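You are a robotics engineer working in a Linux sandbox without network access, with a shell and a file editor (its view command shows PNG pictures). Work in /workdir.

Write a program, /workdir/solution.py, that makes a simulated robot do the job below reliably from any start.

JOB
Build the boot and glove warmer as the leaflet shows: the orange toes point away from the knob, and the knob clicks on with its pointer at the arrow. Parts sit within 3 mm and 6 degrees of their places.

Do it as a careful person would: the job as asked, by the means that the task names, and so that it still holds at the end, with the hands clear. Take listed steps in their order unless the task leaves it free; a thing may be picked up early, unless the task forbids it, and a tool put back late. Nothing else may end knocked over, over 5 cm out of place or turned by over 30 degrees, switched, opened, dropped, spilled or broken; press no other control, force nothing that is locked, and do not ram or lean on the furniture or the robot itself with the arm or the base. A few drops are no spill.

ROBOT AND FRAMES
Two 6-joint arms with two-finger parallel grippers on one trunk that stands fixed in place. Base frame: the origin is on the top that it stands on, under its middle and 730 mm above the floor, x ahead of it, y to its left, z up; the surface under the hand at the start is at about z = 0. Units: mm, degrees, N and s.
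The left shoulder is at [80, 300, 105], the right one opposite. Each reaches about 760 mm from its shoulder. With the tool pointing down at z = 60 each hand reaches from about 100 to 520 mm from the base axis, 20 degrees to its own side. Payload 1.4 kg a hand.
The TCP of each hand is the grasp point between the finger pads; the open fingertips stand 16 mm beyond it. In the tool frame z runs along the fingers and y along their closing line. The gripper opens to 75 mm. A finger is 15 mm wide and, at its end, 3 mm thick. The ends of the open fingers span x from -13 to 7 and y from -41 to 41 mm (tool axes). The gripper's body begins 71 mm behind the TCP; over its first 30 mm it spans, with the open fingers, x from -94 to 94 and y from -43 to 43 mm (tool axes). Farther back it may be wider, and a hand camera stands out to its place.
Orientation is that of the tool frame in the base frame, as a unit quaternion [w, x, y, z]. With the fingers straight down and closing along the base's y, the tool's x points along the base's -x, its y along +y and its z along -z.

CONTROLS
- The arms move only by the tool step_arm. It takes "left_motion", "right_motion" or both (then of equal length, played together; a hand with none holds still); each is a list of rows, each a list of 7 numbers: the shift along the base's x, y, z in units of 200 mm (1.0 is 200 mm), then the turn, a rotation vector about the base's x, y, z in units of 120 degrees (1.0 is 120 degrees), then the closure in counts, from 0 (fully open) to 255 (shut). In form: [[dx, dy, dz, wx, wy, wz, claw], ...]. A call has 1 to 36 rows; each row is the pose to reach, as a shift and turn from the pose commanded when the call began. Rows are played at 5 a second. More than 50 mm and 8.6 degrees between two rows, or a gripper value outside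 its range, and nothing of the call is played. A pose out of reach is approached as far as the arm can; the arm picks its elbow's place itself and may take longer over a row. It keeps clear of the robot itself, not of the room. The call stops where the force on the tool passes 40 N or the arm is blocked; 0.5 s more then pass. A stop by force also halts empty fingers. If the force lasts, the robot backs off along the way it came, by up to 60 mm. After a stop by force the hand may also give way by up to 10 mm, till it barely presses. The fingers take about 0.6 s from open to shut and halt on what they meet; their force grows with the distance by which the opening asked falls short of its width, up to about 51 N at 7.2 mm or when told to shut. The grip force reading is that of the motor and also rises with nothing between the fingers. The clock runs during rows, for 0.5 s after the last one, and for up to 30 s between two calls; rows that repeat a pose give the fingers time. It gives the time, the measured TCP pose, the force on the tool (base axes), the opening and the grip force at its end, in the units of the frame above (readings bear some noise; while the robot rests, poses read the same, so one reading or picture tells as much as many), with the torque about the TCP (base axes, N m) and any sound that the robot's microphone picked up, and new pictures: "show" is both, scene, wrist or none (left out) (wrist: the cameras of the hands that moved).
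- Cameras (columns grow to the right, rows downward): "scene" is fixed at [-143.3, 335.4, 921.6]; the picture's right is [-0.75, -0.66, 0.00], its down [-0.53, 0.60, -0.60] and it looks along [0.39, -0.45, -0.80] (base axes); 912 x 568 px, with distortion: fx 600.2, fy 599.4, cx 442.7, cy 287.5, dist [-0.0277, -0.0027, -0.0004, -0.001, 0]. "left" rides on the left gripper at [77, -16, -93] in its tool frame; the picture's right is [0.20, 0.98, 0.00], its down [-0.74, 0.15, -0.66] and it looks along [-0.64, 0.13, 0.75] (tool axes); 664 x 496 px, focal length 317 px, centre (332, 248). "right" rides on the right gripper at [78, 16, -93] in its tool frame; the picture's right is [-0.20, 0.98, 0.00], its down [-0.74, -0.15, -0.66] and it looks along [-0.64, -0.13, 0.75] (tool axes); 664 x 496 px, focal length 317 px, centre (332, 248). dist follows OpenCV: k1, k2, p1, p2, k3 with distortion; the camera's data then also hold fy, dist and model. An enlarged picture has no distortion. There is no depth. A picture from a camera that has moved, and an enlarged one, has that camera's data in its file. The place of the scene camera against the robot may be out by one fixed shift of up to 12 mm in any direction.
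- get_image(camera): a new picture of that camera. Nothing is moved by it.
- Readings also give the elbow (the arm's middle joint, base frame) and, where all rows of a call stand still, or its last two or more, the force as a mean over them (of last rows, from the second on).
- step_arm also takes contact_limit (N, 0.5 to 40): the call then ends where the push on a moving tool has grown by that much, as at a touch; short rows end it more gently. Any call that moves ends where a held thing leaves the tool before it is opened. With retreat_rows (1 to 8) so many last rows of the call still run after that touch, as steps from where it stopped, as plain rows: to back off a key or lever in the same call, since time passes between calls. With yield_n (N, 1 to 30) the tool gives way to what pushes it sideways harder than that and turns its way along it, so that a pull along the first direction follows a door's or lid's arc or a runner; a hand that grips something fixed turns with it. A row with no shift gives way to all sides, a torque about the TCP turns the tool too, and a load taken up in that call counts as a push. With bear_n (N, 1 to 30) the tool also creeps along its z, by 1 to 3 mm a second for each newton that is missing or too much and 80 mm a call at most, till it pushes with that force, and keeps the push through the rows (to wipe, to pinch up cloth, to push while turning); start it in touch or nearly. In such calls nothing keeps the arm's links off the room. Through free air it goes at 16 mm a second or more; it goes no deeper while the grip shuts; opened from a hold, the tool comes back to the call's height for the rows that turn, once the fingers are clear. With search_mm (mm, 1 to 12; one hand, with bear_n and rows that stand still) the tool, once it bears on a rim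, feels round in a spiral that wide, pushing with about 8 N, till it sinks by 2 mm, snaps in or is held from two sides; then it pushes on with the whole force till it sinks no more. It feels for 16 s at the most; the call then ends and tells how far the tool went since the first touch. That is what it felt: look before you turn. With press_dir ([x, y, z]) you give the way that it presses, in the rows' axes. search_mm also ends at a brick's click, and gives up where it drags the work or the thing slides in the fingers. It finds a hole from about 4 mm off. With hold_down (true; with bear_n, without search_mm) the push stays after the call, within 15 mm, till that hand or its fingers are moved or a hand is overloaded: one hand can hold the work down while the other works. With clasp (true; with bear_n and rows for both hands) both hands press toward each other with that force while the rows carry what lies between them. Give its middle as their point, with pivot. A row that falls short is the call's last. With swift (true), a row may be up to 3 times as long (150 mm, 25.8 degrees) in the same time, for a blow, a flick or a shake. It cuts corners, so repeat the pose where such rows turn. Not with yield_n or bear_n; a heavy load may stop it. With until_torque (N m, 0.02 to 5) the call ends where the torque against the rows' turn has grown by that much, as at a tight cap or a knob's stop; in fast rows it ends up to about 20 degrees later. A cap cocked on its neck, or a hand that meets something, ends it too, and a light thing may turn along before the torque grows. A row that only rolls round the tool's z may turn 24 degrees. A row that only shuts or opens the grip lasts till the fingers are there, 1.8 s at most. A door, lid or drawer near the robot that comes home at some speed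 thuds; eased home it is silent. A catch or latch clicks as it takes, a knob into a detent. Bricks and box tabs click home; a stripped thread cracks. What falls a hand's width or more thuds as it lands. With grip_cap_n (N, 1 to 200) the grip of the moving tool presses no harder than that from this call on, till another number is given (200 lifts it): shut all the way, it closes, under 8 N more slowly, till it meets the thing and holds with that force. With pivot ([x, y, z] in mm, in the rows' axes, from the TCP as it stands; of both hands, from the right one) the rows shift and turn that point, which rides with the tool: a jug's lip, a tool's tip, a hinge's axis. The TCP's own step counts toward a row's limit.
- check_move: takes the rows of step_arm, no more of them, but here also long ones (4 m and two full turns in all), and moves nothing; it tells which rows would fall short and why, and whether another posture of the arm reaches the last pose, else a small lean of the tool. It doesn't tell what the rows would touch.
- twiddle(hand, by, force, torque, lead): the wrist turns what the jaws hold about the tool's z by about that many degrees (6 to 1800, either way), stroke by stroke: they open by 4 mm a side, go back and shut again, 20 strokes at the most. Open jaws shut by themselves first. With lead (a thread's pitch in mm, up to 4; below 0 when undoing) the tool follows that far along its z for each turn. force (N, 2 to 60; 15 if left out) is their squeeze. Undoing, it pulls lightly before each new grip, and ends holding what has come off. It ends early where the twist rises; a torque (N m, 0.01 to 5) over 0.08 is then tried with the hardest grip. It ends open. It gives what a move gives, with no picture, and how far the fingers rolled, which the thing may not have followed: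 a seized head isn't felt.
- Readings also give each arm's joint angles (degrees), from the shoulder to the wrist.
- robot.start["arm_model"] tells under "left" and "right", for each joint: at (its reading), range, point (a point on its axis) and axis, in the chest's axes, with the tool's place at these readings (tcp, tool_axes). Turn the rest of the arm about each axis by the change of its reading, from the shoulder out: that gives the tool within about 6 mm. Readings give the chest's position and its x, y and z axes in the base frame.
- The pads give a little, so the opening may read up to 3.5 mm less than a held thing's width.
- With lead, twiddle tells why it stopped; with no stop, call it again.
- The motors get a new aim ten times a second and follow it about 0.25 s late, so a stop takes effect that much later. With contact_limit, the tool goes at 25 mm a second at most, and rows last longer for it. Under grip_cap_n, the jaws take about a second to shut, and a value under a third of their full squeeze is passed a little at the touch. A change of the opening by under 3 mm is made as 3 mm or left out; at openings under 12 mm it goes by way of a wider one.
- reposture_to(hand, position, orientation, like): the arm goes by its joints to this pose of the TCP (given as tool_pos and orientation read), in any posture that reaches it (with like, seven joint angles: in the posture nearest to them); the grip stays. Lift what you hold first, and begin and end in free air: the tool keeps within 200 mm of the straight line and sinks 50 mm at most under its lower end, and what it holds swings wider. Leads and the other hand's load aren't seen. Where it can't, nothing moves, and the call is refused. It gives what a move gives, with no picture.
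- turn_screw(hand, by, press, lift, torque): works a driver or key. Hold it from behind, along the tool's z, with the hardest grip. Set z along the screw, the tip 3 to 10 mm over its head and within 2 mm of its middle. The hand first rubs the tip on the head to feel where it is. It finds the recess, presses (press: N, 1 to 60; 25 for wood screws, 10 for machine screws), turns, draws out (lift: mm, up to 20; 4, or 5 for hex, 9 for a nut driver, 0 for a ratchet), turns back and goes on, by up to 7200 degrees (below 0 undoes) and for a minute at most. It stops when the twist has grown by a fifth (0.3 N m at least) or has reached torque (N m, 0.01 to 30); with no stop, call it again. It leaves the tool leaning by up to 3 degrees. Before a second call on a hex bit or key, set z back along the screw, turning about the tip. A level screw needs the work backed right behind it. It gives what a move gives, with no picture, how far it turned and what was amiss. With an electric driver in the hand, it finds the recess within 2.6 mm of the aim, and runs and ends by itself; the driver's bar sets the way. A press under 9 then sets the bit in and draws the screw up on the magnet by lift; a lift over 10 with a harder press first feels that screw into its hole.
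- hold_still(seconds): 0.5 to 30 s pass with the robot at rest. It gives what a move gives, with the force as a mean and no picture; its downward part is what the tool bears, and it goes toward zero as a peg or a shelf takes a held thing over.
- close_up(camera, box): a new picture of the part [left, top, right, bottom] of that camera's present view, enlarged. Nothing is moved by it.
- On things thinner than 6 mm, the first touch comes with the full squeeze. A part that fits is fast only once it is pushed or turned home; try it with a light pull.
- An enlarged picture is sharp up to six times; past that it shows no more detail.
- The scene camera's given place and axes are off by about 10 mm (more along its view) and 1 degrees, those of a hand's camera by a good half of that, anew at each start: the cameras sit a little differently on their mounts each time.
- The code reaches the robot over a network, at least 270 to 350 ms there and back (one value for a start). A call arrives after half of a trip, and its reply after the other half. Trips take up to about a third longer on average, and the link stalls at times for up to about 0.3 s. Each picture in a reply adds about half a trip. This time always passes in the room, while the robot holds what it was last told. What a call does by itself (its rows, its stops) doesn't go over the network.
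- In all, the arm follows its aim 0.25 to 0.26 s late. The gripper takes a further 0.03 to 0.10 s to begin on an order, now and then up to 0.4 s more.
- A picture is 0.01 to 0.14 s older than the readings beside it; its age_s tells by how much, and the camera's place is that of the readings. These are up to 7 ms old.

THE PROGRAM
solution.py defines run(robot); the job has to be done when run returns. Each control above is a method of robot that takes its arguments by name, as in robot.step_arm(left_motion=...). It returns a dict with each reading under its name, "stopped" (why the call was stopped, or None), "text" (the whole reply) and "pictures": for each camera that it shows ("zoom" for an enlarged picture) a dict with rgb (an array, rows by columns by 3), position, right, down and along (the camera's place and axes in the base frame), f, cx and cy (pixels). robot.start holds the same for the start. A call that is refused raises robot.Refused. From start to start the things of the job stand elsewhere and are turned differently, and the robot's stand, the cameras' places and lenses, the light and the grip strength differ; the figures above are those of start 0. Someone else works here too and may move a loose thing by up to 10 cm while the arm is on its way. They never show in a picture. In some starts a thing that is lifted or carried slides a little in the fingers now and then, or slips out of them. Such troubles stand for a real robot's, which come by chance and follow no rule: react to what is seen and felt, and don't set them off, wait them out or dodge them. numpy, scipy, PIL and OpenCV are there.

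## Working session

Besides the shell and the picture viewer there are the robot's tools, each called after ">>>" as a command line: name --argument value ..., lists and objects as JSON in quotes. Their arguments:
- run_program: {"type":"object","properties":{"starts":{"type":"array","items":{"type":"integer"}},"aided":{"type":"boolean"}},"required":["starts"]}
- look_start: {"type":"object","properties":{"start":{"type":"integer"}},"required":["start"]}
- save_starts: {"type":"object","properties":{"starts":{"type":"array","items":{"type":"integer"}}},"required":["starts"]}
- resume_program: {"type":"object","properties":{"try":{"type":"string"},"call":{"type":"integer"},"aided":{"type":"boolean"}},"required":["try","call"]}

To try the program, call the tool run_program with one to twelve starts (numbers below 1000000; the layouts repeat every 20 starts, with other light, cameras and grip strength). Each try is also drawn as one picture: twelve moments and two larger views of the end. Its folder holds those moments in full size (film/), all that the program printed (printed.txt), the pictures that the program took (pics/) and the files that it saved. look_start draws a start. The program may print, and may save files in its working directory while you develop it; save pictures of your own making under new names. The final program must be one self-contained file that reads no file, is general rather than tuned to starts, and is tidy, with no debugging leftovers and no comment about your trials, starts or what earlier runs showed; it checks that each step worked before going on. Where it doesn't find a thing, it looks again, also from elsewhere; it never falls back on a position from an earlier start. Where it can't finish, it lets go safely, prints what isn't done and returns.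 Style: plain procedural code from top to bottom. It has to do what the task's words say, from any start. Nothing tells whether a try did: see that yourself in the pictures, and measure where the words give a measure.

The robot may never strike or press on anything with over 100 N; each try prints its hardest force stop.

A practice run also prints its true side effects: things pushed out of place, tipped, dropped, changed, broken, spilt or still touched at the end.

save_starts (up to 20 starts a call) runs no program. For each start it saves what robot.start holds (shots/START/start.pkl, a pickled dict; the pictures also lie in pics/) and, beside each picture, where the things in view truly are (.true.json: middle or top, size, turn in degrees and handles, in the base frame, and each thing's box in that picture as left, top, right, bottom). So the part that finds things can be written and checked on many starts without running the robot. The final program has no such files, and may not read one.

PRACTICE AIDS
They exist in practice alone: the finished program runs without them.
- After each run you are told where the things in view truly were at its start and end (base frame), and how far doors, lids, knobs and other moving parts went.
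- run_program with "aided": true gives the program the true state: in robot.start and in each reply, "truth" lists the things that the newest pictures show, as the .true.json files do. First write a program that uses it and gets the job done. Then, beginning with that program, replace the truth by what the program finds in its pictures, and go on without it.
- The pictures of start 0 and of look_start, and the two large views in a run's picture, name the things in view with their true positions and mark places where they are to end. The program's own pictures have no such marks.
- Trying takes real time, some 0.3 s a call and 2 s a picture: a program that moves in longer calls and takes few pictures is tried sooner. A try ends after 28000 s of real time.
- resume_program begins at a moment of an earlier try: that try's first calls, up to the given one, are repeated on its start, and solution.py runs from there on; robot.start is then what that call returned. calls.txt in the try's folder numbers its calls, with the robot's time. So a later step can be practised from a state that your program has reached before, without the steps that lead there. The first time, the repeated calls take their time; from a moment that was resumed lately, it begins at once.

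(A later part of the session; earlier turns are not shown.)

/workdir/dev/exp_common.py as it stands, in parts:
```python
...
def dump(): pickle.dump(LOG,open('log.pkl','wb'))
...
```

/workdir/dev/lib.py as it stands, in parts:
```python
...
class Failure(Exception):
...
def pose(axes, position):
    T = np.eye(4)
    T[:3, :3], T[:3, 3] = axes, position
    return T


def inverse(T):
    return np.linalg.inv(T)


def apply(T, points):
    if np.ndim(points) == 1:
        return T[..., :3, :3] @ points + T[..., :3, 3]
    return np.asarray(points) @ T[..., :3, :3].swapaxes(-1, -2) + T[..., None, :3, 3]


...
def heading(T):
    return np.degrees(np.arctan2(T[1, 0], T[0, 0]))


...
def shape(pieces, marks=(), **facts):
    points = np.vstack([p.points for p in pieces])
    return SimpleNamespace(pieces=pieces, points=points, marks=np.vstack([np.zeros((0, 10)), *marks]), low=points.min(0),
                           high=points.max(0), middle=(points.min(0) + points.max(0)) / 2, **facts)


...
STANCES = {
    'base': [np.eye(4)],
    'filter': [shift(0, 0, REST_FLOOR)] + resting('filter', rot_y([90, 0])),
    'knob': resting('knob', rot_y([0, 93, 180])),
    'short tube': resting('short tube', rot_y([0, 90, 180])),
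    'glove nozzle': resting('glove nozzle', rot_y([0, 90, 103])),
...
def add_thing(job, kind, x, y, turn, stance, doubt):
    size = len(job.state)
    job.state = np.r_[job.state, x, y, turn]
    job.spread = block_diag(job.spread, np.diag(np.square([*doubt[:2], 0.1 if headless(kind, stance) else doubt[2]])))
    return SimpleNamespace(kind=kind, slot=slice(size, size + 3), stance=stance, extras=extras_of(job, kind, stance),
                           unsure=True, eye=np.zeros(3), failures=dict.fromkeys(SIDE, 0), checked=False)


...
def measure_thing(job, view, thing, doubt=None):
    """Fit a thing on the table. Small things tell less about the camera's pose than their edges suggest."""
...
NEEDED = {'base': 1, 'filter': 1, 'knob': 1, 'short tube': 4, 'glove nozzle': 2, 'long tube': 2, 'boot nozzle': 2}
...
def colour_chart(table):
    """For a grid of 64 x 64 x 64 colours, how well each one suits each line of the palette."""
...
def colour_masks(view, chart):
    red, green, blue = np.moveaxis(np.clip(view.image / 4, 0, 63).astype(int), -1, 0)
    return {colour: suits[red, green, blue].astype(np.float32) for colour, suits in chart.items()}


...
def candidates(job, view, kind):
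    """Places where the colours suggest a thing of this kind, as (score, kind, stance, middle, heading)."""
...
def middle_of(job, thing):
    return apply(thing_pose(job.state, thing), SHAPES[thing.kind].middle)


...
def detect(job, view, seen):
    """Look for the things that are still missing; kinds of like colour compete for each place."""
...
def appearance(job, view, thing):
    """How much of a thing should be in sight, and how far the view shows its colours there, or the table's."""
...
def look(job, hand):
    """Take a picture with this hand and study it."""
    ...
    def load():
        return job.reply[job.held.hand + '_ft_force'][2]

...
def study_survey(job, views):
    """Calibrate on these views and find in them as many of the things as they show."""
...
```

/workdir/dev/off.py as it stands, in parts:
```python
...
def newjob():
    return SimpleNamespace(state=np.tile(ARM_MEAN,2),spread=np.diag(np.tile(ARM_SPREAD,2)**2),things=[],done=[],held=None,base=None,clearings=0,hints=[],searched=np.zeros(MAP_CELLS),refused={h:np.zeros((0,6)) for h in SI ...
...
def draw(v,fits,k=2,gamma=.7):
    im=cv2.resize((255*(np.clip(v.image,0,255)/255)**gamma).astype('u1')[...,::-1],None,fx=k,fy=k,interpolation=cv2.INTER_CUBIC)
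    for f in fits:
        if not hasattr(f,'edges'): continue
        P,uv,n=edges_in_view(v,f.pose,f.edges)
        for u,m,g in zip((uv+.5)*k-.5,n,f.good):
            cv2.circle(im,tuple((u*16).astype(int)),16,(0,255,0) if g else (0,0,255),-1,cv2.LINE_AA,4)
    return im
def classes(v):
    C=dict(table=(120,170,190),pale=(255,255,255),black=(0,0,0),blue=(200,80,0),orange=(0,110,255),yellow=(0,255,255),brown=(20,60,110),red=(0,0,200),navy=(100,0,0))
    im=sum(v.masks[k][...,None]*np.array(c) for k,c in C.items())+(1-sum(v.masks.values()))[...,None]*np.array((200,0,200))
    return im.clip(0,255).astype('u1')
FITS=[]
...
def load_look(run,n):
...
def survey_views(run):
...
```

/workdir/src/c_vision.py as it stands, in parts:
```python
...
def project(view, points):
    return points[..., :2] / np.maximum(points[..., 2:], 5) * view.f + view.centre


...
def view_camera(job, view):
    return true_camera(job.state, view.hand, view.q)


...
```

View /workdir/tmp/b.png

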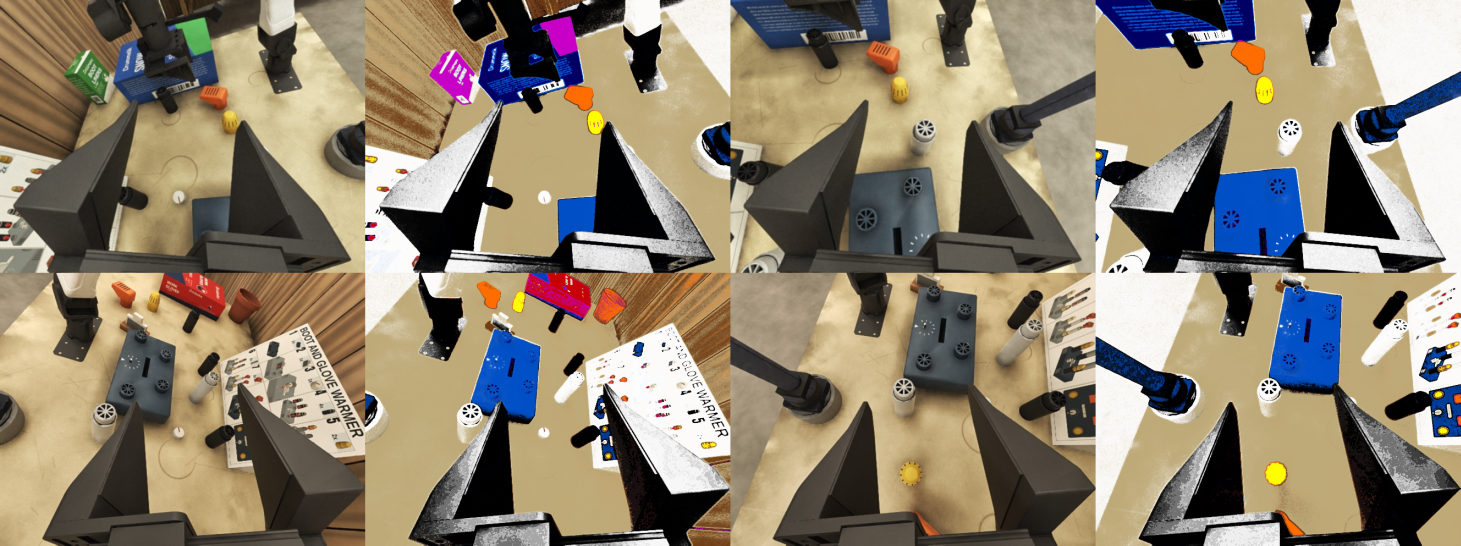

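```bash
cd /workdir && export OMP_NUM_THREADS=1; cat > tmp/k20.py <<'E'
import sys;sys.path.insert(0,'dev')
from off import *
run=sys.argv[1];kind=sys.argv[2];xy=np.array(eval(sys.argv[3]));ims=[]
for n in map(int,sys.argv[4:]):
    job,v=load_look(run,n)
    if n<=12:
        j2,_=load_look(run,13);job=j2
    v.masks=None
    lib.take_view=lambda job,hand:v
    _c=lib.candidates;_cf=lib.confirm;log=[]
    def cand(j,vv,k):
        r=_c(j,vv,k)
        for o in r:
            if np.linalg.norm(o[3]-xy)<60: print(' cand',n,k,'%.2f'%o[0],o[2][2,2].round(1),o[3],o[4])
        return r
    def cf(j,vv,rivals):
        m=len(FITS);_cf(j,vv,rivals)
        if np.linalg.norm(rivals[0][3]-xy)<60: print(' confirm',n,rivals[0][1],' '.join('%.2f/%d'%(f.share,f.count) for f in FITS[m:]));log.extend(FITS[m:m+1])
    lib.candidates=cand;lib.confirm=cf
    lib.look(job,v.hand)
    lib.candidates=_c;lib.confirm=_cf
    u=project(v,apply(inverse(view_camera(job,v)),np.r_[xy,60][None]))[0]
    im=draw(v,log,4);c=(u*4).astype(int);im=np.pad(im,((300,300),(300,300),(0,0)))
    ims.append(im[c[1]+100:c[1]+500,c[0]+110:c[0]+490])
cv2.imwrite('tmp/b.png',np.hstack([i for i in ims if i.shape[:2]==(400,380)]))
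E
python3 tmp/k20.py 027_start135 "long tube" 188,14 3 8 9 29; cat src/c_vision.py
```

```text
 cand 3 filter 0.70 1.0 [174.  -6.] 345
 cand 3 filter 0.69 1.0 [174.  -9.] 165
 cand 3 filter 0.70 1.0 [174.  -6.] 345
 cand 3 filter 0.69 1.0 [177.  -6.] 150
 cand 3 filter 0.69 1.0 [177.  -6.] 150
 cand 3 knob 0.55 1.0 [186.  18.] 0
 cand 3 knob 0.44 1.0 [159. -36.] 0
 cand 3 knob 0.55 1.0 [186.  18.] 0
 cand 3 knob 0.42 1.0 [162. -39.] 0
 cand 3 knob 0.44 1.0 [159. -36.] 0
 cand 3 long tube 0.76 1.0 [183.  12.] 0
 cand 3 long tube 0.75 1.0 [183.  12.] 0
 cand 3 long tube 0.77 1.0 [183.   9.] 0
 cand 3 long tube 0.74 1.0 [183.  12.] 0
 confirm 3 long tube 0.61/51 0.64/53 0.64/53 0.64/53
 cand 8 filter 0.51 1.0 [180.  54.] 330
 cand 8 filter 0.50 1.0 [183.  66.] 345
 cand 8 filter 0.51 1.0 [180.  57.] 330
 cand 8 filter 0.51 1.0 [180.  57.] 330
 cand 8 knob 0.39 1.0 [168.  39.] 0
 cand 8 knob 0.39 1.0 [168.  39.] 0
 cand 8 knob 0.39 1.0 [168.  39.] 0
 cand 9 filter 0.52 1.0 [192.  60.] 300
 cand 9 filter 0.52 1.0 [189.  60.] 120
 cand 9 filter 0.52 1.0 [177.  48.] 150
 cand 9 filter 0.51 1.0 [177.  45.] 345
 cand 9 knob 0.39 1.0 [168.  33.] 0
 cand 9 knob 0.40 1.0 [171.  30.] 0
 cand 9 knob 0.39 1.0 [168.  33.] 0
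 cand 29 filter 0.55 1.0 [195.  33.] 345
 cand 29 filter 0.55 1.0 [195.  36.] 0
 cand 29 filter 0.53 1.0 [195.  36.] 180
 cand 29 filter 0.55 1.0 [195.  36.] 0
 cand 29 knob 0.46 1.0 [174.   9.] 0
 cand 29 knob 0.41 1.0 [180.   6.] 0
 cand 29 knob 0.46 1.0 [174.   9.] 0
 cand 29 long tube 0.75 1.0 [183.  12.] 0
 cand 29 long tube 0.74 1.0 [186.  15.] 0
 cand 29 long tube 0.75 1.0 [183.  12.] 0
 confirm 29 long tube 0.72/59 0.72/59 0.75/66
# ---------------------------------------------------------------- fitting shapes to pictures
# A body is a pair of a shape and its pose. Edges are rows of a point, a direction and a sign
# (0 for an outline, which may be lighter or darker than what lies behind it).

def make_view(picture, reply, hand):
    """A hand camera's picture with the readings that go with it."""
    image = cv2.GaussianBlur(picture['rgb'].astype(np.float32), (0, 0), 0.7)
    return SimpleNamespace(image=image, f=picture['f'], centre=np.array([picture['cx'], picture['cy']]) - 0.5,
                           size=np.array(image.shape[1::-1]), slopes={}, hand=hand, q=read_joints(reply, hand),
                           other_q=read_joints(reply, OTHER[hand]), opening=reply[hand + '_grip_width'])


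def project(view, points):
    return points[..., :2] / np.maximum(points[..., 2:], 5) * view.f + view.centre


def in_picture(view, pixels, border=4):
    return np.all((pixels > border) & (pixels < view.size - 1 - border), axis=-1)


def sample(image, pixels):
    pixels = np.clip(pixels, -9, 9999).astype(np.float32)
    return cv2.remap(image, pixels[..., 0], pixels[..., 1], cv2.INTER_LINEAR, borderMode=cv2.BORDER_REPLICATE)


def blocked(part, eye, points, margin):
    """Which points the convex piece, grown by the margin, hides from the eye."""
    rays = points - eye
    nearest = np.clip(rays @ (part.centre - eye) / np.sum(rays * rays, axis=1), 0, 1)
    near = np.linalg.norm(eye + nearest[:, None] * rays - part.centre, axis=1) < part.radius + margin + 1
    hidden = np.zeros(len(points), bool)
    if near.any():
        rate = rays[near] @ FACETS.T
        rate[rate == 0] = 1e-9
        meet = (part.reach + margin - FACETS @ eye) / rate
        enter, leave = np.where(rate < 0, meet, 0).max(1), np.where(rate > 0, meet, 9).min(1)
        hidden[near] = (enter < leave) & (enter < 1)
    return hidden


def hidden_by(bodies, eye, points, margin, spare=None):
    hidden = np.zeros(len(points), bool)
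    for number, (form, T) in enumerate(bodies):
        back = inverse(T)
        local_eye, local = apply(back, eye), apply(back, points)
        for index, part in enumerate(form.pieces):
            if (number, index) != spare:
                hidden |= blocked(part, local_eye, local, margin)
    return hidden


def outline(part, eye, step):
    """Edges along the outline of a convex piece, about `step` radians apart as the eye sees them."""
    ahead = -FACETS[np.argmax(FACETS @ eye - part.reach)]
    across = np.cross(ahead, (0.36, 0.48, 0.8))
    across /= np.linalg.norm(across)
    rays = part.points - eye
    flat = np.c_[rays @ across, rays @ np.cross(ahead, across)] / np.maximum(rays @ ahead, 1e-3)[:, None]
    corners = part.points[cv2.convexHull((flat * 100).astype(np.float32), clockwise=True, returnPoints=False)[:, 0]]
    sides = np.roll(corners, -1, 0) - corners
    middles = corners + sides / 2 - eye
    spans = np.linalg.norm(np.cross(sides, middles), axis=1) / np.sum(middles * middles, axis=1)
    ends = np.cumsum(spans)
    places = np.arange(step / 2, ends[-1], step)
    k = np.searchsorted(ends, places)
    points = corners[k] + sides[k] * (1 - (ends[k] - places) / spans[k])[:, None]
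    return np.c_[points, sides[k] / np.linalg.norm(sides[k], axis=1)[:, None], np.zeros(len(k))]


def visible_edges(view, T, bodies, screens):
    """Edges of the bodies that the view shows. T takes their common frame to the camera's, where the screens lie."""
    eye = inverse(T)[:3, 3]
    groups = []
    for number, (form, place) in enumerate(bodies):
        local_eye = apply(inverse(place), eye)
        step = np.clip(2.5 / np.linalg.norm(local_eye), 2.5 / view.f, 8 / view.f)
        sight = local_eye - form.marks[:, :3]
        facing = np.sum(sight * form.marks[:, 6:9], axis=1) > 0.3 * np.linalg.norm(sight, axis=1)
        lists = [(None, form.marks[facing][:, [0, 1, 2, 3, 4, 5, 9]])]
        lists += [((number, index), outline(part, local_eye, step)) for index, part in enumerate(form.pieces)]
        for own, edges in lists:
            edges = np.c_[apply(place, edges[:, :3]), edges[:, 3:6] @ place[:3, :3].T, edges[:, 6]]
            seen = apply(T, edges[:, :3])
            edges = edges[(seen[:, 2] > 20) & in_picture(view, project(view, seen))]
            if len(edges) and own and not form.pieces[own[1]].distinct:
                beyond = eye + (edges[:, :3] - eye) * 2
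                siblings = hidden_by([(form, place)], eye, beyond, 0.3, (0, own[1]))
                edges = edges[~siblings & ~hidden_by(bodies, eye, edges[:, :3], 0.3, own)]
            elif len(edges):
                others = bodies[:number] + bodies[number + 1:]
                edges = edges[~hidden_by(others, eye, edges[:, :3], 1.0)]
                edges = edges[~hidden_by([(form, place)], eye, edges[:, :3], -2.5, own and (0, own[1]))]
            groups.append(edges)
    edges = np.vstack(groups)
    return edges[~hidden_by(screens, np.zeros(3), apply(T, edges[:, :3]), 2.0)] if len(edges) else edges


def edges_in_view(view, T, edges):
    """Points in the camera's frame, their pixels and the outward normals there."""
    points = apply(T, edges[:, :3])
    pixels = project(view, points)
    along = project(view, points + 0.1 * edges[:, 3:6] @ T[:3, :3].T) - pixels
    return points, pixels, np.c_[-along[:, 1], along[:, 0]] / (np.linalg.norm(along, axis=1)[:, None] + 1e-9)


def edge_jacobian(view, T, edges, points, normals):
    """Pixels that each edge moves outward for a unit of each twist component."""
    pull = np.c_[normals, -np.sum(normals * points[:, :2], axis=1) / points[:, 2]] * view.f / points[:, 2:]
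    pull = pull @ T[:3, :3]
    return np.c_[pull, np.radians(np.cross(edges[:, :3], pull))]


def find_edges(view, pixels, normals, signs, reach):
    """Offset along each normal of the likeliest step in the picture, and whether there is one."""
    offsets = np.arange(-reach - 1, reach + 1.01, 0.5)
    line = pixels[:, None] + offsets[:, None] * normals[:, None]
    aside = normals[:, None, ::-1] * (0.8, -0.8)
    profile = (sample(view.image, line + aside) + sample(view.image, line - aside)) / 2
    change = profile[:, 2:] - profile[:, :-2]
    strength = np.where(signs[:, None] == 0, np.sqrt(np.mean(change ** 2, axis=2)), change.mean(2) * signs[:, None])
    offsets = offsets[2:-2]
    before, here, after = strength[:, :-2], strength[:, 1:-1], strength[:, 2:]
    peaks = (here >= before) & (here > after) & (here > 1.2 + 0.012 * profile[:, 2:-2].mean(2))
    best = np.argmax(np.where(peaks, here * np.exp(-(offsets / reach) ** 2), -1), axis=1)
    pick = np.arange(len(best)), best
    bend = np.minimum(before[pick] - 2 * here[pick] + after[pick], -1e-6)
    return offsets[best] + np.clip(0.25 * (before[pick] - after[pick]) / bend, -0.3, 0.3), peaks[pick]


def slope_field(view, blur):
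    """Saturated gradients of brightness and of hue."""
    if blur not in view.slopes:
        logs = np.log(view.image + 12)
        layers = []
        for layer in (logs.mean(2), logs[..., 0] - logs[..., 2]):
            layer = cv2.GaussianBlur(layer, (0, 0), blur)
            slope = np.dstack([cv2.Sobel(layer, -1, 1, 0), cv2.Sobel(layer, -1, 0, 1)]) * blur
            layers.append(slope / (np.linalg.norm(slope, axis=2, keepdims=True) + 0.45))
        view.slopes[blur] = np.dstack(layers)
    return view.slopes[blur]


def rough_fit(view, T, edges, spread):
    """Twist, within the covariance `spread`, that lays the edges best on steps in the picture."""
    edges = edges[::1 + len(edges) // 180]
    points, pixels, normals = edges_in_view(view, T, edges)
    J = edge_jacobian(view, T, edges, points, normals)
    root = np.linalg.cholesky(spread + 1e-9 * np.eye(6))
    random = np.random.default_rng(0)
    mean, scatter = np.zeros(6), 1.3 * np.eye(6)
    for _ in range(7):
        wobble = np.sqrt(np.mean(np.sum((J @ root @ scatter) ** 2, axis=1)))
        if wobble < 0.8:
            break
        draws = mean + random.normal(size=(700, 6)) @ scatter.T
        twists = draws @ root.T
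        turns = Rotation.from_rotvec(twists[:, 3:], degrees=True).as_matrix()
        moved = apply(T, edges[:, :3] @ turns.transpose(0, 2, 1) + twists[:, None, :3])
        slope = sample(slope_field(view, 4 if wobble > 12 else 2 if wobble > 4 else 1), project(view, moved))
        light, hue = np.sum(slope[..., :2] * normals, axis=2), np.sum(slope[..., 2:] * normals, axis=2)
        score = np.where(edges[:, 6] == 0, np.maximum(abs(light), abs(hue)), light * edges[:, 6]).mean(1)
        best = draws[np.argsort(0.004 * np.sum(draws ** 2, axis=1) - score)[:20]]
        mean = (best[:3].mean(0) + best.mean(0)) / 2
        scatter = np.linalg.cholesky(0.9 * (best - mean).T @ (best - mean) / len(best) + 0.08 * scatter @ scatter.T)
    return root @ mean


def fit_pose(view, guess, spread, edges_at):
    """Refine a pose in the camera's frame, given the covariance of its twist and a function that lists its edges.

    The result has the pose, the share of the edges that were found and the picture's information about the twist.
    """
    result = SimpleNamespace(pose=guess, share=0.0, count=0)
    edges = edges_at(guess)
    if len(edges) < 12:
        return result
    stiffness = np.linalg.inv(spread + 1e-9 * np.eye(6))
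    T = guess @ from_twist(rough_fit(view, guess, edges, spread))
    for number, reach in enumerate((5, 4, 3, 3, 2, 2, 2)):
        if number in (0, 3):
            edges = edges_at(T)
            if len(edges) < 12:
                return result
        points, pixels, normals = edges_in_view(view, T, edges)
        offsets, found = find_edges(view, pixels, normals, edges[:, 6], reach)
        J = edge_jacobian(view, T, edges, points, normals)
        noise = (0.8 ** 2 + (0.3 * view.f / points[:, 2]) ** 2) * max(1, len(edges) / 150)
        tolerance = np.hypot(0.35 * reach, 0.2 * view.f / points[:, 2])
        astray, step = to_twist(inverse(guess) @ T), np.zeros(6)
        for _ in range(5):
            weights = found / noise / (1 + ((offsets - J @ step) / tolerance / 1.5) ** 2) ** 2
            information, pull = J.T @ (J * weights[:, None]), J.T @ (weights * offsets)
            step = np.linalg.solve(information + stiffness, pull - stiffness @ astray)
        T = T @ from_twist(step)
    good = found & (abs(offsets - J @ step) < 1.2 * tolerance)
    return SimpleNamespace(pose=T, share=good.mean(), count=good.sum(), edges=edges, good=good,
                           information=information, pull=pull - information @ step,
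                           spread=np.linalg.inv(information + stiffness))


# ---------------------------------------------------------------- keeping track of things
# A thing has a kind, a slot in the state, a stance (its pose at the origin with heading 0) and a
# list of the bodies that are attached to it. It is unsure until it is seen from near or from two sides.

def extras_of(job, kind, stance):
    in_rest = stance is STANCES['filter'][0] and not any(thing.kind == 'rest' for thing in job.things)
    return [(SHAPES['rest'], inverse(stance))] if in_rest else []


def headless(kind, stance):
    """Whether a thing that rests like this has the same outline at any heading."""
    return SHAPES[kind].round and abs(stance[2, 2]) > 0.9


def add_thing(job, kind, x, y, turn, stance, doubt):
    size = len(job.state)
    job.state = np.r_[job.state, x, y, turn]
    job.spread = block_diag(job.spread, np.diag(np.square([*doubt[:2], 0.1 if headless(kind, stance) else doubt[2]])))
    return SimpleNamespace(kind=kind, slot=slice(size, size + 3), stance=stance, extras=extras_of(job, kind, stance),
                           unsure=True, eye=np.zeros(3), failures=dict.fromkeys(SIDE, 0), checked=False)


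def placed(T, bodies):
    return [(form, T @ place) for form, place in bodies]


def own_bodies(thing):
    return [(SHAPES[thing.kind], np.eye(4))] + thing.extras


def thing_bodies(job, thing):
    return placed(thing_pose(job.state, thing), own_bodies(thing))


def table_bodies(job, but=None, doubtful=True):
    return [body for thing in job.things if thing is not but and (doubtful or not thing.unsure)
            for body in thing_bodies(job, thing)]


def robot_bodies(job, view):
    """The robot's own bodies that may stand in the view."""
    other = OTHER[view.hand]
    return [(hand_shape(view.opening), true_tool(job.state, view.hand, view.q)), (STAND, np.eye(4)),
            (arm_shape(true_links(job.state, view.hand, view.q), False), np.eye(4)),
            (arm_shape(true_links(job.state, other, view.other_q), True), np.eye(4))]


def held_bodies(job, view):
    if job.held is None:
        return []
    q = view.q if job.held.hand == view.hand else view.other_q
    return [(SHAPES[job.held.kind], true_tool(job.state, job.held.hand, q) @ job.held.pose)]


def view_camera(job, view):
    return true_camera(job.state, view.hand, view.q)


def measure(job, view, model, used, edges_at, doubt=None):
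    """Fit what the model places in the camera's frame, within the state's uncertainty or the given doubt.

    The model takes the state followed by the play in the joints, and depends on the used entries.
    """
    start = np.r_[job.state, np.zeros(6)]
    A = sensitivity(model, start, used)
    spread = A @ block_diag(job.spread, np.diag(JOINT_PLAY ** 2)) @ A.T + np.diag([0.1] * 3 + [0.02] * 3)
    fit = fit_pose(view, model(start), spread if doubt is None else np.diag(np.square(doubt)), edges_at)
    fit.model, fit.used = model, used
    return fit


def absorb(job, view, fit):
    """Correct the state by a fit, unless the two contradict each other."""
    size = len(job.state)
    start = state = np.r_[job.state, np.zeros(6)]
    stiffness = np.linalg.inv(block_diag(job.spread, np.diag(JOINT_PLAY ** 2)))
    for _ in range(2):
        A = sensitivity(fit.model, state, fit.used)
        miss = to_twist(inverse(fit.pose) @ fit.model(state))
        total = stiffness + A.T @ fit.information @ A
        state = state + np.linalg.solve(total, A.T @ (fit.pull - fit.information @ miss) - stiffness @ (state - start))
    miss = to_twist(inverse(fit.pose) @ fit.model(state))
    if (state - start) @ stiffness @ (state - start) + miss @ fit.information @ miss > 50:
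        return False
    job.state, job.spread = state[:size], np.linalg.inv(total)[:size, :size]
    view.q = view.q + state[size:]
    return True


def calibrate_on_fingers(job, view):
    edges = finger_edges(view.opening)
    fit = measure(job, view, lambda state: inverse(true_mount(state, view.hand)),
                  np.r_[ARM_STATE[view.hand]][24:], lambda T: edges)
    return fit.share > 0.85 and absorb(job, view, fit)


def screens_of(job, view, thing):
    """All that may hide a thing, in the camera's frame."""
    others = robot_bodies(job, view) + table_bodies(job, thing) + held_bodies(job, view)
    return placed(inverse(view_camera(job, view)), others)


def measure_thing(job, view, thing, doubt=None):
    """Fit a thing on the table. Small things tell less about the camera's pose than their edges suggest."""
    def model(state):
        return inverse(true_camera(state, view.hand, view.q + state[..., -6:])) @ thing_pose(state, thing)

    screens = screens_of(job, view, thing)
    fit = measure(job, view, model, np.r_[ARM_STATE[view.hand], thing.slot, -6:0],
                  lambda T: visible_edges(view, T, own_bodies(thing), screens), doubt)
    if fit.count and thing.kind != 'base':
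        fit.information, fit.pull = 0.3 * fit.information, 0.3 * fit.pull
    return fit


def pointer_angle(view, T):
    """Direction of the red bar on a knob that has the pose T in the camera's frame, or None."""
    def redness(frames):
        return shades(sample(view.image, project(view, apply(T @ frames, np.c_[radii, 0 * radii, 18 + 0 * radii]))))[..., 1]

    angles, radii, sideways = np.arange(0, 360, 2), np.arange(2, 12.5, 0.5), np.linspace(-4, 4, 33)
    around = redness(rot_z(angles))[:, 4:].mean(1)
    if around.max() - np.median(around) < 0.1:
        return None
    peak = angles[around.argmax()]
    strip = redness(rot_z(peak) @ shift(0, sideways, 0)) - np.median(around)
    weights = np.maximum(strip - strip.max(0) / 3, 1e-6)
    return peak + np.degrees(np.polyfit(radii, sideways @ weights / weights.sum(0), 1, w=weights.sum(0))[0])


def measure_held(job, view):
    """Find the part between the fingers, where it may have slid along the pads or swung between them."""
    held, mount = job.held, true_mount(job.state, view.hand)
    screens = [(hand_shape(view.opening), inverse(mount))] + placed(inverse(view_camera(job, view)), table_bodies(job))
    fits = []
    for looseness in (1, 3, 6):
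        slip = to_twist(held.pose @ inverse(held.unslipped)) * (1, 0, 1, 0, 1, 0)
        A = sensitivity(lambda twist: from_twist(twist) @ held.unslipped, slip, np.arange(6))
        spread = A @ np.diag(np.square([2 * looseness, 0.4, 2 * looseness, 0.7, 3 * looseness, 0.7])) @ A.T
        fits.append(fit_pose(view, inverse(mount) @ from_twist(slip) @ held.unslipped, spread,
                             lambda T: visible_edges(view, T, [(SHAPES[held.kind], np.eye(4))], screens)))
        if fits[-1].share > 0.8:
            break
    fit = fits[np.argmax([fit.share - 0.05 * number for number, fit in enumerate(fits)])]
    held.seen = fit.share > 0.5
    if held.seen:
        held.pose = mount @ fit.pose
        if held.kind == 'knob':
            turn = rot_z(pointer_angle(view, fit.pose) or 0)
            held.pose, held.unslipped = held.pose @ turn, held.unslipped @ turn


def measure_seated(job, view, kind, seat):
    """Pose of a fitted part against its seat on the base, or None if the view doesn't show it there."""
    back, base = inverse(view_camera(job, view)), thing_pose(job.state, job.base)
    others = [body for body in table_bodies(job) if gap(body[1], base @ seat)[0] > 1]
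    screens = placed(back, robot_bodies(job, view) + others)
    fit = fit_pose(view, back @ base @ seat, np.diag(np.square([0.6, 0.6, 3, 1.5, 1.5, 3])),
                   lambda T: visible_edges(view, T, [(SHAPES[kind], np.eye(4))], screens))
    if fit.share < 0.5:
        return None
    turn = pointer_angle(view, fit.pose) if kind == 'knob' else None
    return inverse(back @ base @ seat) @ fit.pose @ rot_z(turn or 0)
```

View /workdir/tmp/b.png

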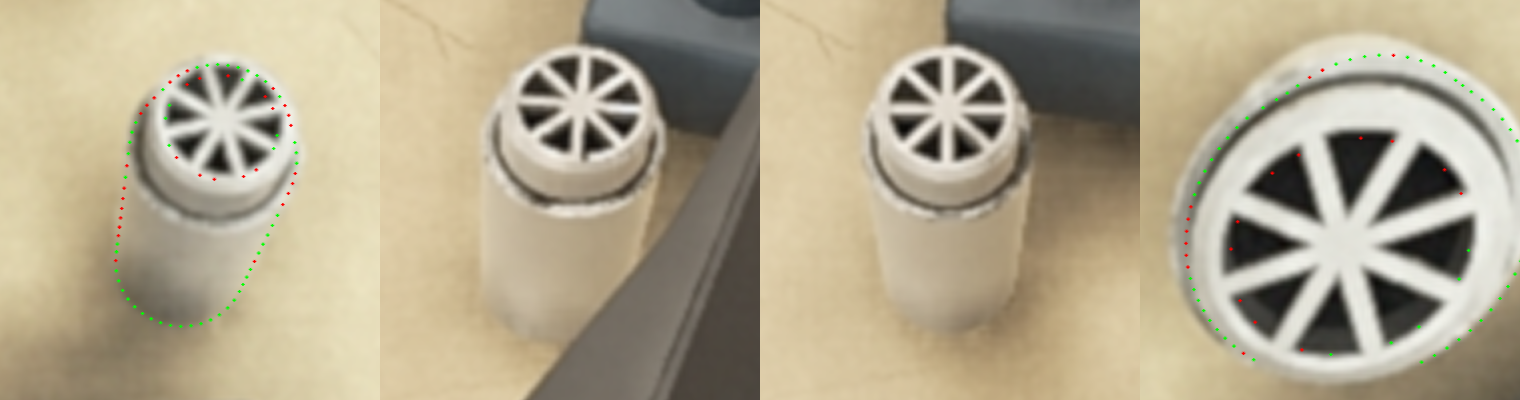

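```bash
cd /workdir; cat src/b_models.py; grep -n "def study_survey" -A45 src/*.py | cut -d- -f3- ; ls runs | wc -l
```

```text
# ---------------------------------------------------------------- shapes of the parts
# A shape is a list of convex pieces and a table of marks: edges drawn on its faces. A row of that
# table holds a point, the edge's direction, the face's normal and the edge's sign: 1 if the mark
# is darker than its surroundings, -1 if it is lighter.

def directions(around, levels):
    return np.array([[np.cos(up) * np.cos(a), np.cos(up) * np.sin(a), np.sin(up)]
                     for up in np.linspace(-np.pi / 2, np.pi / 2, levels + 2)[1:-1]
                     for a in np.arange(around) * 2 * np.pi / around] + [[0, 0, 1], [0, 0, -1]])


FACETS = directions(16, 7)
MIXTURES = np.random.default_rng(0).dirichlet(np.full(len(FACETS[::3]), 0.06), 40)


def piece(points, distinct=False):
    """Convex hull of the points, with a few samples inside. A distinct piece stands out even from its own shape."""
    points = np.asarray(points, float)
    centre = (points.min(0) + points.max(0)) / 2
    samples = MIXTURES @ points[np.argmax(points @ FACETS[::3].T, axis=0)]
    return SimpleNamespace(points=points, reach=(points @ FACETS.T).max(0), centre=centre, samples=samples,
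                           radius=np.linalg.norm(points - centre, axis=1).max(), distinct=distinct)


def turned(profile, x=0.0, y=0.0, distinct=False):
    """Convex solid of revolution from (radius, height) pairs."""
    angles = np.arange(64) * np.pi / 32
    return piece(np.vstack([np.c_[x + r * np.cos(angles), y + r * np.sin(angles), np.full(64, z)]
                            for r, z in profile]), distinct)


def rounded(corners, radius):
    """Convex hull of equal balls."""
    return piece((np.array(corners, float)[:, None] + radius * FACETS).reshape(-1, 3))


def block(low, high, radius=0.0):
    corners = [(x, y, z) for x in (low[0] + radius, high[0] - radius)
               for y in (low[1] + radius, high[1] - radius) for z in (low[2] + radius, high[2] - radius)]
    return rounded(corners, radius) if radius else piece(corners)


def mark(corners, sign, spacing=3.0):
    """Edges of a flat polygon whose corners run anticlockwise, seen from outside."""
    corners = np.array(corners, float)
    normal = np.cross(corners[1] - corners[0], corners[2] - corners[1])
    rows = []
    for a, b in zip(corners, np.roll(corners, -1, 0)):
        length = np.linalg.norm(b - a)
        count = max(1, int(length / spacing))
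        for k in range(count):
            rows.append([*(a + (b - a) * (k + 1) / (count + 1)), *(b - a) / length,
                         *normal / np.linalg.norm(normal), sign])
    return np.array(rows)


def bar(x0, x1, half_width, z, sign, turn=0.0, origin=(0, 0, 0)):
    corners = [(x0, -half_width, z), (x1, -half_width, z), (x1, half_width, z), (x0, half_width, z)]
    return mark(apply(shift(*origin) @ rot_z(turn), corners), sign)


def grille(x, y, z, spokes):
    """The eight openings in a spigot; without the spokes if their heading isn't known."""
    rows = []
    for k in range(8):
        for angle in (15, 30):
            T = shift(x, y, z) @ rot_z(45 * k + angle)
            rows.append([*apply(T, (13.3, 0, 0)), *T[:3, 1], 0, 0, 1, 1])
        T = shift(x, y, z) @ rot_z(45 * k)
        for r in (6.5, 11.0) if spokes else ():
            rows += [[*apply(T, (r, 1.15 * s, 0)), *T[:3, 0] * s, 0, 0, 1, 1] for s in (1, -1)]
    return np.array(rows)


def spigot(z, x=0.0, y=0.0, distinct=False):
    return turned([(16.95, z), (16.95, z + 16.1), (15.15, z + 17.9)], x, y, distinct)


def shape(pieces, marks=(), **facts):
    points = np.vstack([p.points for p in pieces])
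    return SimpleNamespace(pieces=pieces, points=points, marks=np.vstack([np.zeros((0, 10)), *marks]), low=points.min(0),
                           high=points.max(0), middle=(points.min(0) + points.max(0)) / 2, **facts)


def tube_shape(length, colour):
    body = turned([(20.4, 0), (21, 0.6), (21, length - 0.6), (20.4, length)])
    return shape([body, spigot(length)], [grille(0, 0, length + 18, False)], colours=[colour], round=True)


def boot_shape():
    outline = [(-16.6, 26.3), (20.2, 26.3), (47.7, 42.7), (47.7, 45), (46.2, 48.3), (-13.8, 51.6), (-16.5, 49.9)]
    body = rounded([(x, y, z) for x, z in outline for y in (-16.7, 16.7)], 4.4)
    vents = [bar(8.12 * k - 0.2, 8.12 * k + 3.15, 13.2, 55.4 - 0.41 * k, 1) for k in range(5)]
    return shape([turned([(20.4, 0), (21, 0.6), (21, 23)]), body], vents, colours=['orange'], round=False)


def filter_shape():
    mesh = [mark([(6.2 * s, y * s, z) for y, z in ((-29.9, 5.1), (29.9, 5.1), (29.9, 37.9), (-29.9, 37.9))], 1)
            for s in (1, -1)]
    return shape([block((-6, -35, 0), (6, 35, 44.2), 1.3), block((-5.9, -15, 41), (5.9, 15, 62), 1.6)], mesh,
                 colours=['pale', 'black', 'brown'], round=False)


FRONT_SEATS = [(-36.0, 97.0), (-36.0, -97.0)]
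REAR_SEATS = [(42.0, 55.0), (42.0, -55.0)]
SLOT_X, SHAFT_X, DECK, REST_FLOOR = -4.0, -46.0, 60.0, 5.0


def base_shape():
    seats = FRONT_SEATS + REAR_SEATS
    marks = [grille(x, y, DECK + 17.9, True) for x, y in seats] + [bar(SLOT_X - 6.5, SLOT_X + 6.5, 35.5, DECK, 1)]
    marks += [bar(17.7, 22.3, 0.8, DECK + 0.35, -1, 30 * k, (-44, 0, 0)) for k in range(-4, 5)]
    marks.append(mark([(-60, 0, DECK + 0.35), (-68.3, 4.3, DECK + 0.35), (-68.3, -4.3, DECK + 0.35)], -1, 2.5))
    marks += [mark([(-75.2, y + 1.65, 15.7), (-75.2, y - 1.65, 15.7), (-75.2, y - 1.65, 48.1), (-75.2, y + 1.65, 48.1)], 1, 20)
              for k in range(7) for y in (73.5 + 7 * k, -73.5 - 7 * k)]
    pieces = [block((-74.9, -129.8, 3.8), (74.8, 129.8, DECK), 6)] + [spigot(DECK, x, y, True) for x, y in seats]
    pieces.append(turned([(3, DECK), (3, DECK + 10), (1.8, DECK + 11.2)], SHAFT_X, 0, True))
    return shape(pieces, marks, colours=['blue'], round=False)


SHAPES = {
    'base': base_shape(),
    'filter': filter_shape(),
    'rest': shape([block((-22, -44, 0), (22, 44, 18), 1)], colours=['brown'], round=False),
    'knob': shape([turned([(15, 0), (15, 8), (14.2, 17), (13.5, 18)])], colours=['pale'], round=True),
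    'short tube': tube_shape(70, 'black'),
    'long tube': tube_shape(100, 'pale'),
    'glove nozzle': shape([turned([(20.4, 0), (21, 0.6), (21, 28), (18.5, 44), (14, 59), (12.5, 62.5), (10, 64)])],
                          colours=['yellow'], round=True),
    'boot nozzle': boot_shape(),
}


def resting(kind, turns):
    """Poses of a part that lies on the table, turned in these ways, with its middle over the origin."""
    form = SHAPES[kind]
    return [shift(*-apply(T, form.middle)[:2], -apply(T, form.points)[:, 2].min()) @ T for T in turns]


# The ways in which each thing may rest: as it is laid out, then as it may be after a fall.
STANCES = {
    'base': [np.eye(4)],
    'filter': [shift(0, 0, REST_FLOOR)] + resting('filter', rot_y([90, 0])),
    'knob': resting('knob', rot_y([0, 93, 180])),
    'short tube': resting('short tube', rot_y([0, 90, 180])),
    'glove nozzle': resting('glove nozzle', rot_y([0, 90, 103])),
    'long tube': resting('long tube', rot_y([0, 90, 180])),
    'boot nozzle': [np.eye(4)] + resting('boot nozzle', [*rot_y([-90, 177, 54]), *rot_x([90, -90])]),
}

# A finger's outer front edge and inner back edge as (x, distance from the pad, z) in the tool frame.
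FINGER_FRONT = [(6.9, 2.6, 15.6), (6.8, 5, 3.1), (6.9, 7.4, -11.1), (7.2, 10.4, -19.2), (7.1, 16.7, -33.9), (7.1, 19.6, -41)]
FINGER_BACK = [(6.2, 0.1, 15.5), (-3.9, 0.1, 15.4), (-15.4, 0.1, 3), (-20.6, 0.4, -2.8), (-42.4, 1.8, -27)]
FINGER_PIECES = [
    [(7, 0, 16), (7, 3, 16), (-4, 0, 16), (-4, 3, 16), (7, 0, -11), (7, 7.5, -11), (-28, 0, -11), (-28, 6, -11)],
    [(7, 0, -11), (7, 7.5, -11), (-28, 0, -11), (-28, 6, -11), (9, 0, -41), (9, 20, -41), (-56, 0, -41), (-56, 15, -41)],
    [(9, 0, -41), (9, 20, -41), (-56, 0, -41), (-56, 15, -41), (14, 0, -66), (14, 22, -66), (-78, 0, -66), (-78, 22, -66)]]


def hand_shape(opening):
    pieces = [piece([(x, s * (opening / 2 + y), z) for x, y, z in corners])
              for corners in FINGER_PIECES for s in (1, -1)]
    return shape(pieces + [block((-94, -58, -100), (10, 58, -62))], colours=['black', 'pale', 'blue'])


def finger_edges(opening):
    """Outline of the fingers as the hand's own camera sees it: points, directions and signs."""
    rows = []
    for s in (1, -1):
        line = np.array([(x, s * (opening / 2 + y), z) for x, y, z in FINGER_FRONT[::-1] + FINGER_BACK])[::s]
        for a, b in zip(line, line[1:]):
            length = np.linalg.norm(b - a)
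            count = max(1, int(length / 1.5))
            rows += [[*(a + (b - a) * (k + 0.5) / count), *(b - a) / length, 1] for k in range(count)]
    return np.array(rows)


def rod(a, b, radius):
    return piece((np.array([a, b], float)[:, None] + radius * directions(8, 3)).reshape(-1, 3))


POLE = ((-5.0, 0.0, 90.0), (-130.0, 0.0, 560.0))
STAND = shape([turned([(48, 0), (48, 45), (35, 110)]), rod(*POLE, 28)]
              + [turned([(45, 0), (45, 70)], 60, y) for y in (300, -300)]
              + [block((22, y - 102, 0), (98, y + 102, 8)) for y in (300, -300)], colours=['black', 'pale', 'blue'])


def arm_shape(f, with_hand):
    """Generous shape of an arm with the link frames f."""
    pieces = [rod(f[0][:3, 3] - (0, 0, 30), f[1][:3, 3], 48), rod(f[1][:3, 3], f[2][:3, 3], 42)]
    if with_hand:
        pieces += [rod(f[2][:3, 3], f[3][:3, 3], 68), rod(f[3][:3, 3], apply(f[6], (-44, 0, -90)), 75),
                   rod(*apply(f[6], [(-20, 0, -20), (-44, 0, -80)]), 65),
                   rod(*apply(f[6], [(77, 0, -93), (0, 0, -105)]), 35)]
    return shape(pieces, colours=['black', 'pale', 'blue'])


src/f_task.py:419:def study_survey(job, views):
    """Calibrate on these views and find in them as many of the things as they show."""
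    for hand in SIDE:
        own = [view for view in views if view.hand == hand]
        for view in own:
            calibrate_on_fingers(job, view)
        table = table_colour(job, own)
        job.charts[hand], job.glare[hand] = colour_chart(table), max(table[2] - 200, 0) / 25
    for _ in range(2):
        job.bare[:] = False
        for view in sorted(views, key=lambda view: job.glare[view.hand]):
            study(job, view)


def survey(job):
    """Look over the whole table with both hands, from high above everything on it."""
    views = []
    for hand in SIDE:
        x, y, _ = tool_pose(hand, job.q[hand])[:3, 3]
        raised = shift(x, y, 200) @ rot_z(SIDE[hand] * job.q[hand][0]) @ rot_y(-22) @ TOOL_DOWN
        follow(job, hand, [solve_joints(hand, raised)])
        for q in SURVEY:
            follow(job, hand, [q])
            views.append(take_view(job, hand))
    study_survey(job, views)


def next_things(job, kind):
    """The parts to choose from: those of this kind, but first any that should be moved out of the warmer's way."""
    for thing in job.things:
        if thing.kind in PARTS and not thing.checked and job.clearings < 12:
            thing.checked = not hemmed_in(job, thing)
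            if not thing.checked:
                job.clearings += 1
                return [thing]
    return [thing for thing in job.things if thing.kind == kind]


def advance(job, kind):
    """Take the next step with a part of this kind."""
    find_all(job)
    if job.held is None:
        pick(job, choose_pick(job, next_things(job, kind)))
    elif job.held.kind == kind and (seat := choose_seat(job)):
        fit_on_seat(job, *seat)
    else:
90
```

```bash
cd /workdir && export OMP_NUM_THREADS=1; cp -r src tmp/src_ctx9; cat > tmp/k21.py <<'E'
# re-finding benchmark: each part is taken out of the surveyed job and sought again in each view that should show it
import sys;sys.path.insert(0,'dev')
from off import *
import glob,os,copy
from multiprocessing import Pool
cv2.setNumThreads(1)
def surveyed(run):
    p=f'/tmp/sv_{run}.pkl';V,tr=survey_views(run)
    if not os.path.exists(p):
        job=newjob();T={};_t=lib.table_colour
        def tc(j,v): T[v[0].hand]=_t(j,v);return T[v[0].hand]
        lib.table_colour=tc;lib.study_survey(job,V);lib.table_colour=_t
        P=[p_ for p_ in map(true_part,tr) if p_ and p_.kind!='rest'];off=[];miss=[]
        for q in P:
            c=[(np.linalg.norm(job.state[t.slot][:2]-q.pose[:2,3]),i) for i,t in enumerate(job.things) if t.kind==q.kind]
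            if c and min(c)[0]<35: off.append(job.state[job.things[min(c)[1]].slot][:2]-q.pose[:2,3])
            else: miss.append(q)
        for q in miss:
            if sum(t.kind==q.kind for t in job.things)<NEEDED[q.kind]:
                job.things.append(add_thing(job,q.kind,*(q.pose[:2,3]+np.mean(off,0)),heading(q.pose),STANCES[q.kind][0],(3,3,3)))
        pickle.dump((job.state,job.spread,[(t.kind,t.slot,[i for i,s in enumerate(STANCES[t.kind]) if s is t.stance][0]) for t in job.things],T,job.glare,[v.q for v in V]),open(p,'wb'))
    state,spread,things,T,glare,Q=pickle.load(open(p,'rb'));job=newjob()
    for k,slot,s in things:
        t=add_thing(job,k,0,0,0,STANCES[k][s],(1,1,1));t.slot=slot;t.unsure=False;job.things.append(t)
    job.state,job.spread,job.glare=state,spread,glare;job.charts={h:colour_chart(T[h]) for h in T}
    for v,q in zip(V,Q): v.q=q
    return job,V
def one(run):
    job,V=surveyed(run);out=[];things=list(job.things);S=job.state,job.spread
    for n,v in enumerate(V):
        v.masks=colour_masks(v,job.charts[v.hand]);q=v.q
        for i,t in enumerate(things):
            if t.kind not in KINDS: continue
            job.things=list(things);job.state,job.spread=S;v.q=q
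            m=middle_of(job,t);eye=view_camera(job,v)[:3,3];sight=appearance(job,v,t)[0]
            if sight<.6 or np.linalg.norm((m-eye)[:2])>min(500,1.9*(eye[2]-m[2])): continue
            job.things.remove(t);C=[o for o in lib.candidates(job,v,t.kind) if np.linalg.norm(o[3]-m[:2])<30];FITS.clear()
            _c=lib.candidates;lib.candidates=lambda j,vv,k:C if k==t.kind else []
            lib.detect(job,v,[]);lib.candidates=_c
            new=[x for x in job.things if x not in things]
            e=np.linalg.norm((middle_of(job,new[0])-m)[:2]) if new else 99
            out.append((run,t.kind,i,n,max([o[0] for o in C],default=0),max([f.share for f in FITS],default=0),e,bool(new and not new[0].unsure),np.linalg.norm(m-eye)))
        v.masks=None;v.slopes={}
    return out
KINDS=sys.argv[2].split(',') if len(sys.argv)>2 else []
if __name__=='__main__':
    runs=[os.path.basename(r) for r in sorted(glob.glob('runs/0*')) if os.path.exists(r+'/look012.pkl') and r[5:8] in('011','013','014','019','020','021','027') or r[5:8]>'027' and os.path.exists(r+'/look012.pkl')]
    with Pool(2) as p: O=sum(p.map(one,runs,1),[])
    pickle.dump(O,open(f'/tmp/k21_{sys.argv[1]}.pkl','wb'))
    for k in KINDS:
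        R=[o for o in O if o[1]==k];G={}
        for o in R: G.setdefault((o[0],o[2]),[]).append(o[6]<8)
        E=np.array([o[6] for o in R]);ok=E<8
        print(k,'views',len(R),'no cand %.2f'%np.mean([o[4]==0 for o in R]),'found %.3f'%ok.mean(),'wrong',((E>=8)&(E<99)).sum(),'err',np.percentile(E[ok],[50,90,99]).round(2).tolist(),'share',np.percentile([o[5] for o in R if o[4]],[5,25,50]).round(2).tolist(),'hits per thing',np.bincount([sum(g) for g in G.values()]),'zero:',[g for g in G if not sum(G[g])])
E
time timeout 570 python3 tmp/k21.py base "long tube"
```

```text
real	9m30.007s
user	0m0.328s
sys	0m0.042s
```

```bash
cd /workdir && export OMP_NUM_THREADS=1; pkill -f k21.py; ls /tmp/sv_* | wc -l; ls -d runs/0{11,13,14,19,20,21,27}* | wc -l; time timeout 570 python3 tmp/k21.py base "long tube"
```

```text
39
56
long tube views 281 no cand 0.14 found 0.815 wrong 1 err [0.53, 1.59, 2.8] share [0.65, 0.84, 0.89] hits per thing [11 16 45 37  3] zero: [('011_start52', 12), ('013_start68', 11), ('014_start63', 11), ('014_start72', 12), ('019_start63', 10), ('019_start92', 12), ('020_start112', 12), ('020_start83', 13), ('020_start92', 12), ('021_start132', 12), ('027_start135', 12)]
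real	5m11.622s
user	9m56.647s
sys	0m0.742s
```

```bash
cd /workdir && export OMP_NUM_THREADS=1; cat > tmp/k22.py <<'E'
import sys;sys.path.insert(0,'tmp');tag=sys.argv[1];sel=sys.argv[2];sys.argv=sys.argv[:1]
from k21 import *
O=pickle.load(open(f'/tmp/k21_{tag}.pkl','rb'));B=[o for o in O if o[6]>=8 and eval(sel)];print(len(B));ims=[]
B=[B[i] for i in sorted(set(np.linspace(0,len(B)-1,min(len(B),24)).astype(int)))];last=None
for o in B:
    if o[0]!=last: job,V=surveyed(o[0]);last=o[0]
    v=V[o[3]];t=job.things[o[2]];v.masks=colour_masks(v,job.charts[v.hand])
    f=measure_thing(job,v,t,(8,8,8,2,2,6))
    u=project(v,apply(inverse(view_camera(job,v)),middle_of(job,t)[None]))[0];k=1.5;c=(u*k).astype(int)
    pair=[np.pad(im,((100,100),(100,100),(0,0)))[c[1]+10:c[1]+190,c[0]+25:c[0]+175].copy() for im in (draw(v,[f],k),cv2.resize(classes(v),None,fx=k,fy=k))]
    cv2.putText(pair[1],'%s/%d %.2f %.2f'%(o[0][9:],o[3],o[4],o[5]),(2,12),0,.42,(0,0,255),1);ims.append(np.hstack(pair))
ims+=[0*ims[0]]*(-len(ims)%5)
cv2.imwrite('tmp/b.png',np.vstack([np.hstack(ims[i:i+5]) for i in range(0,len(ims),5)]))
E
python3 tmp/k22.py base True
```

```text
52
```

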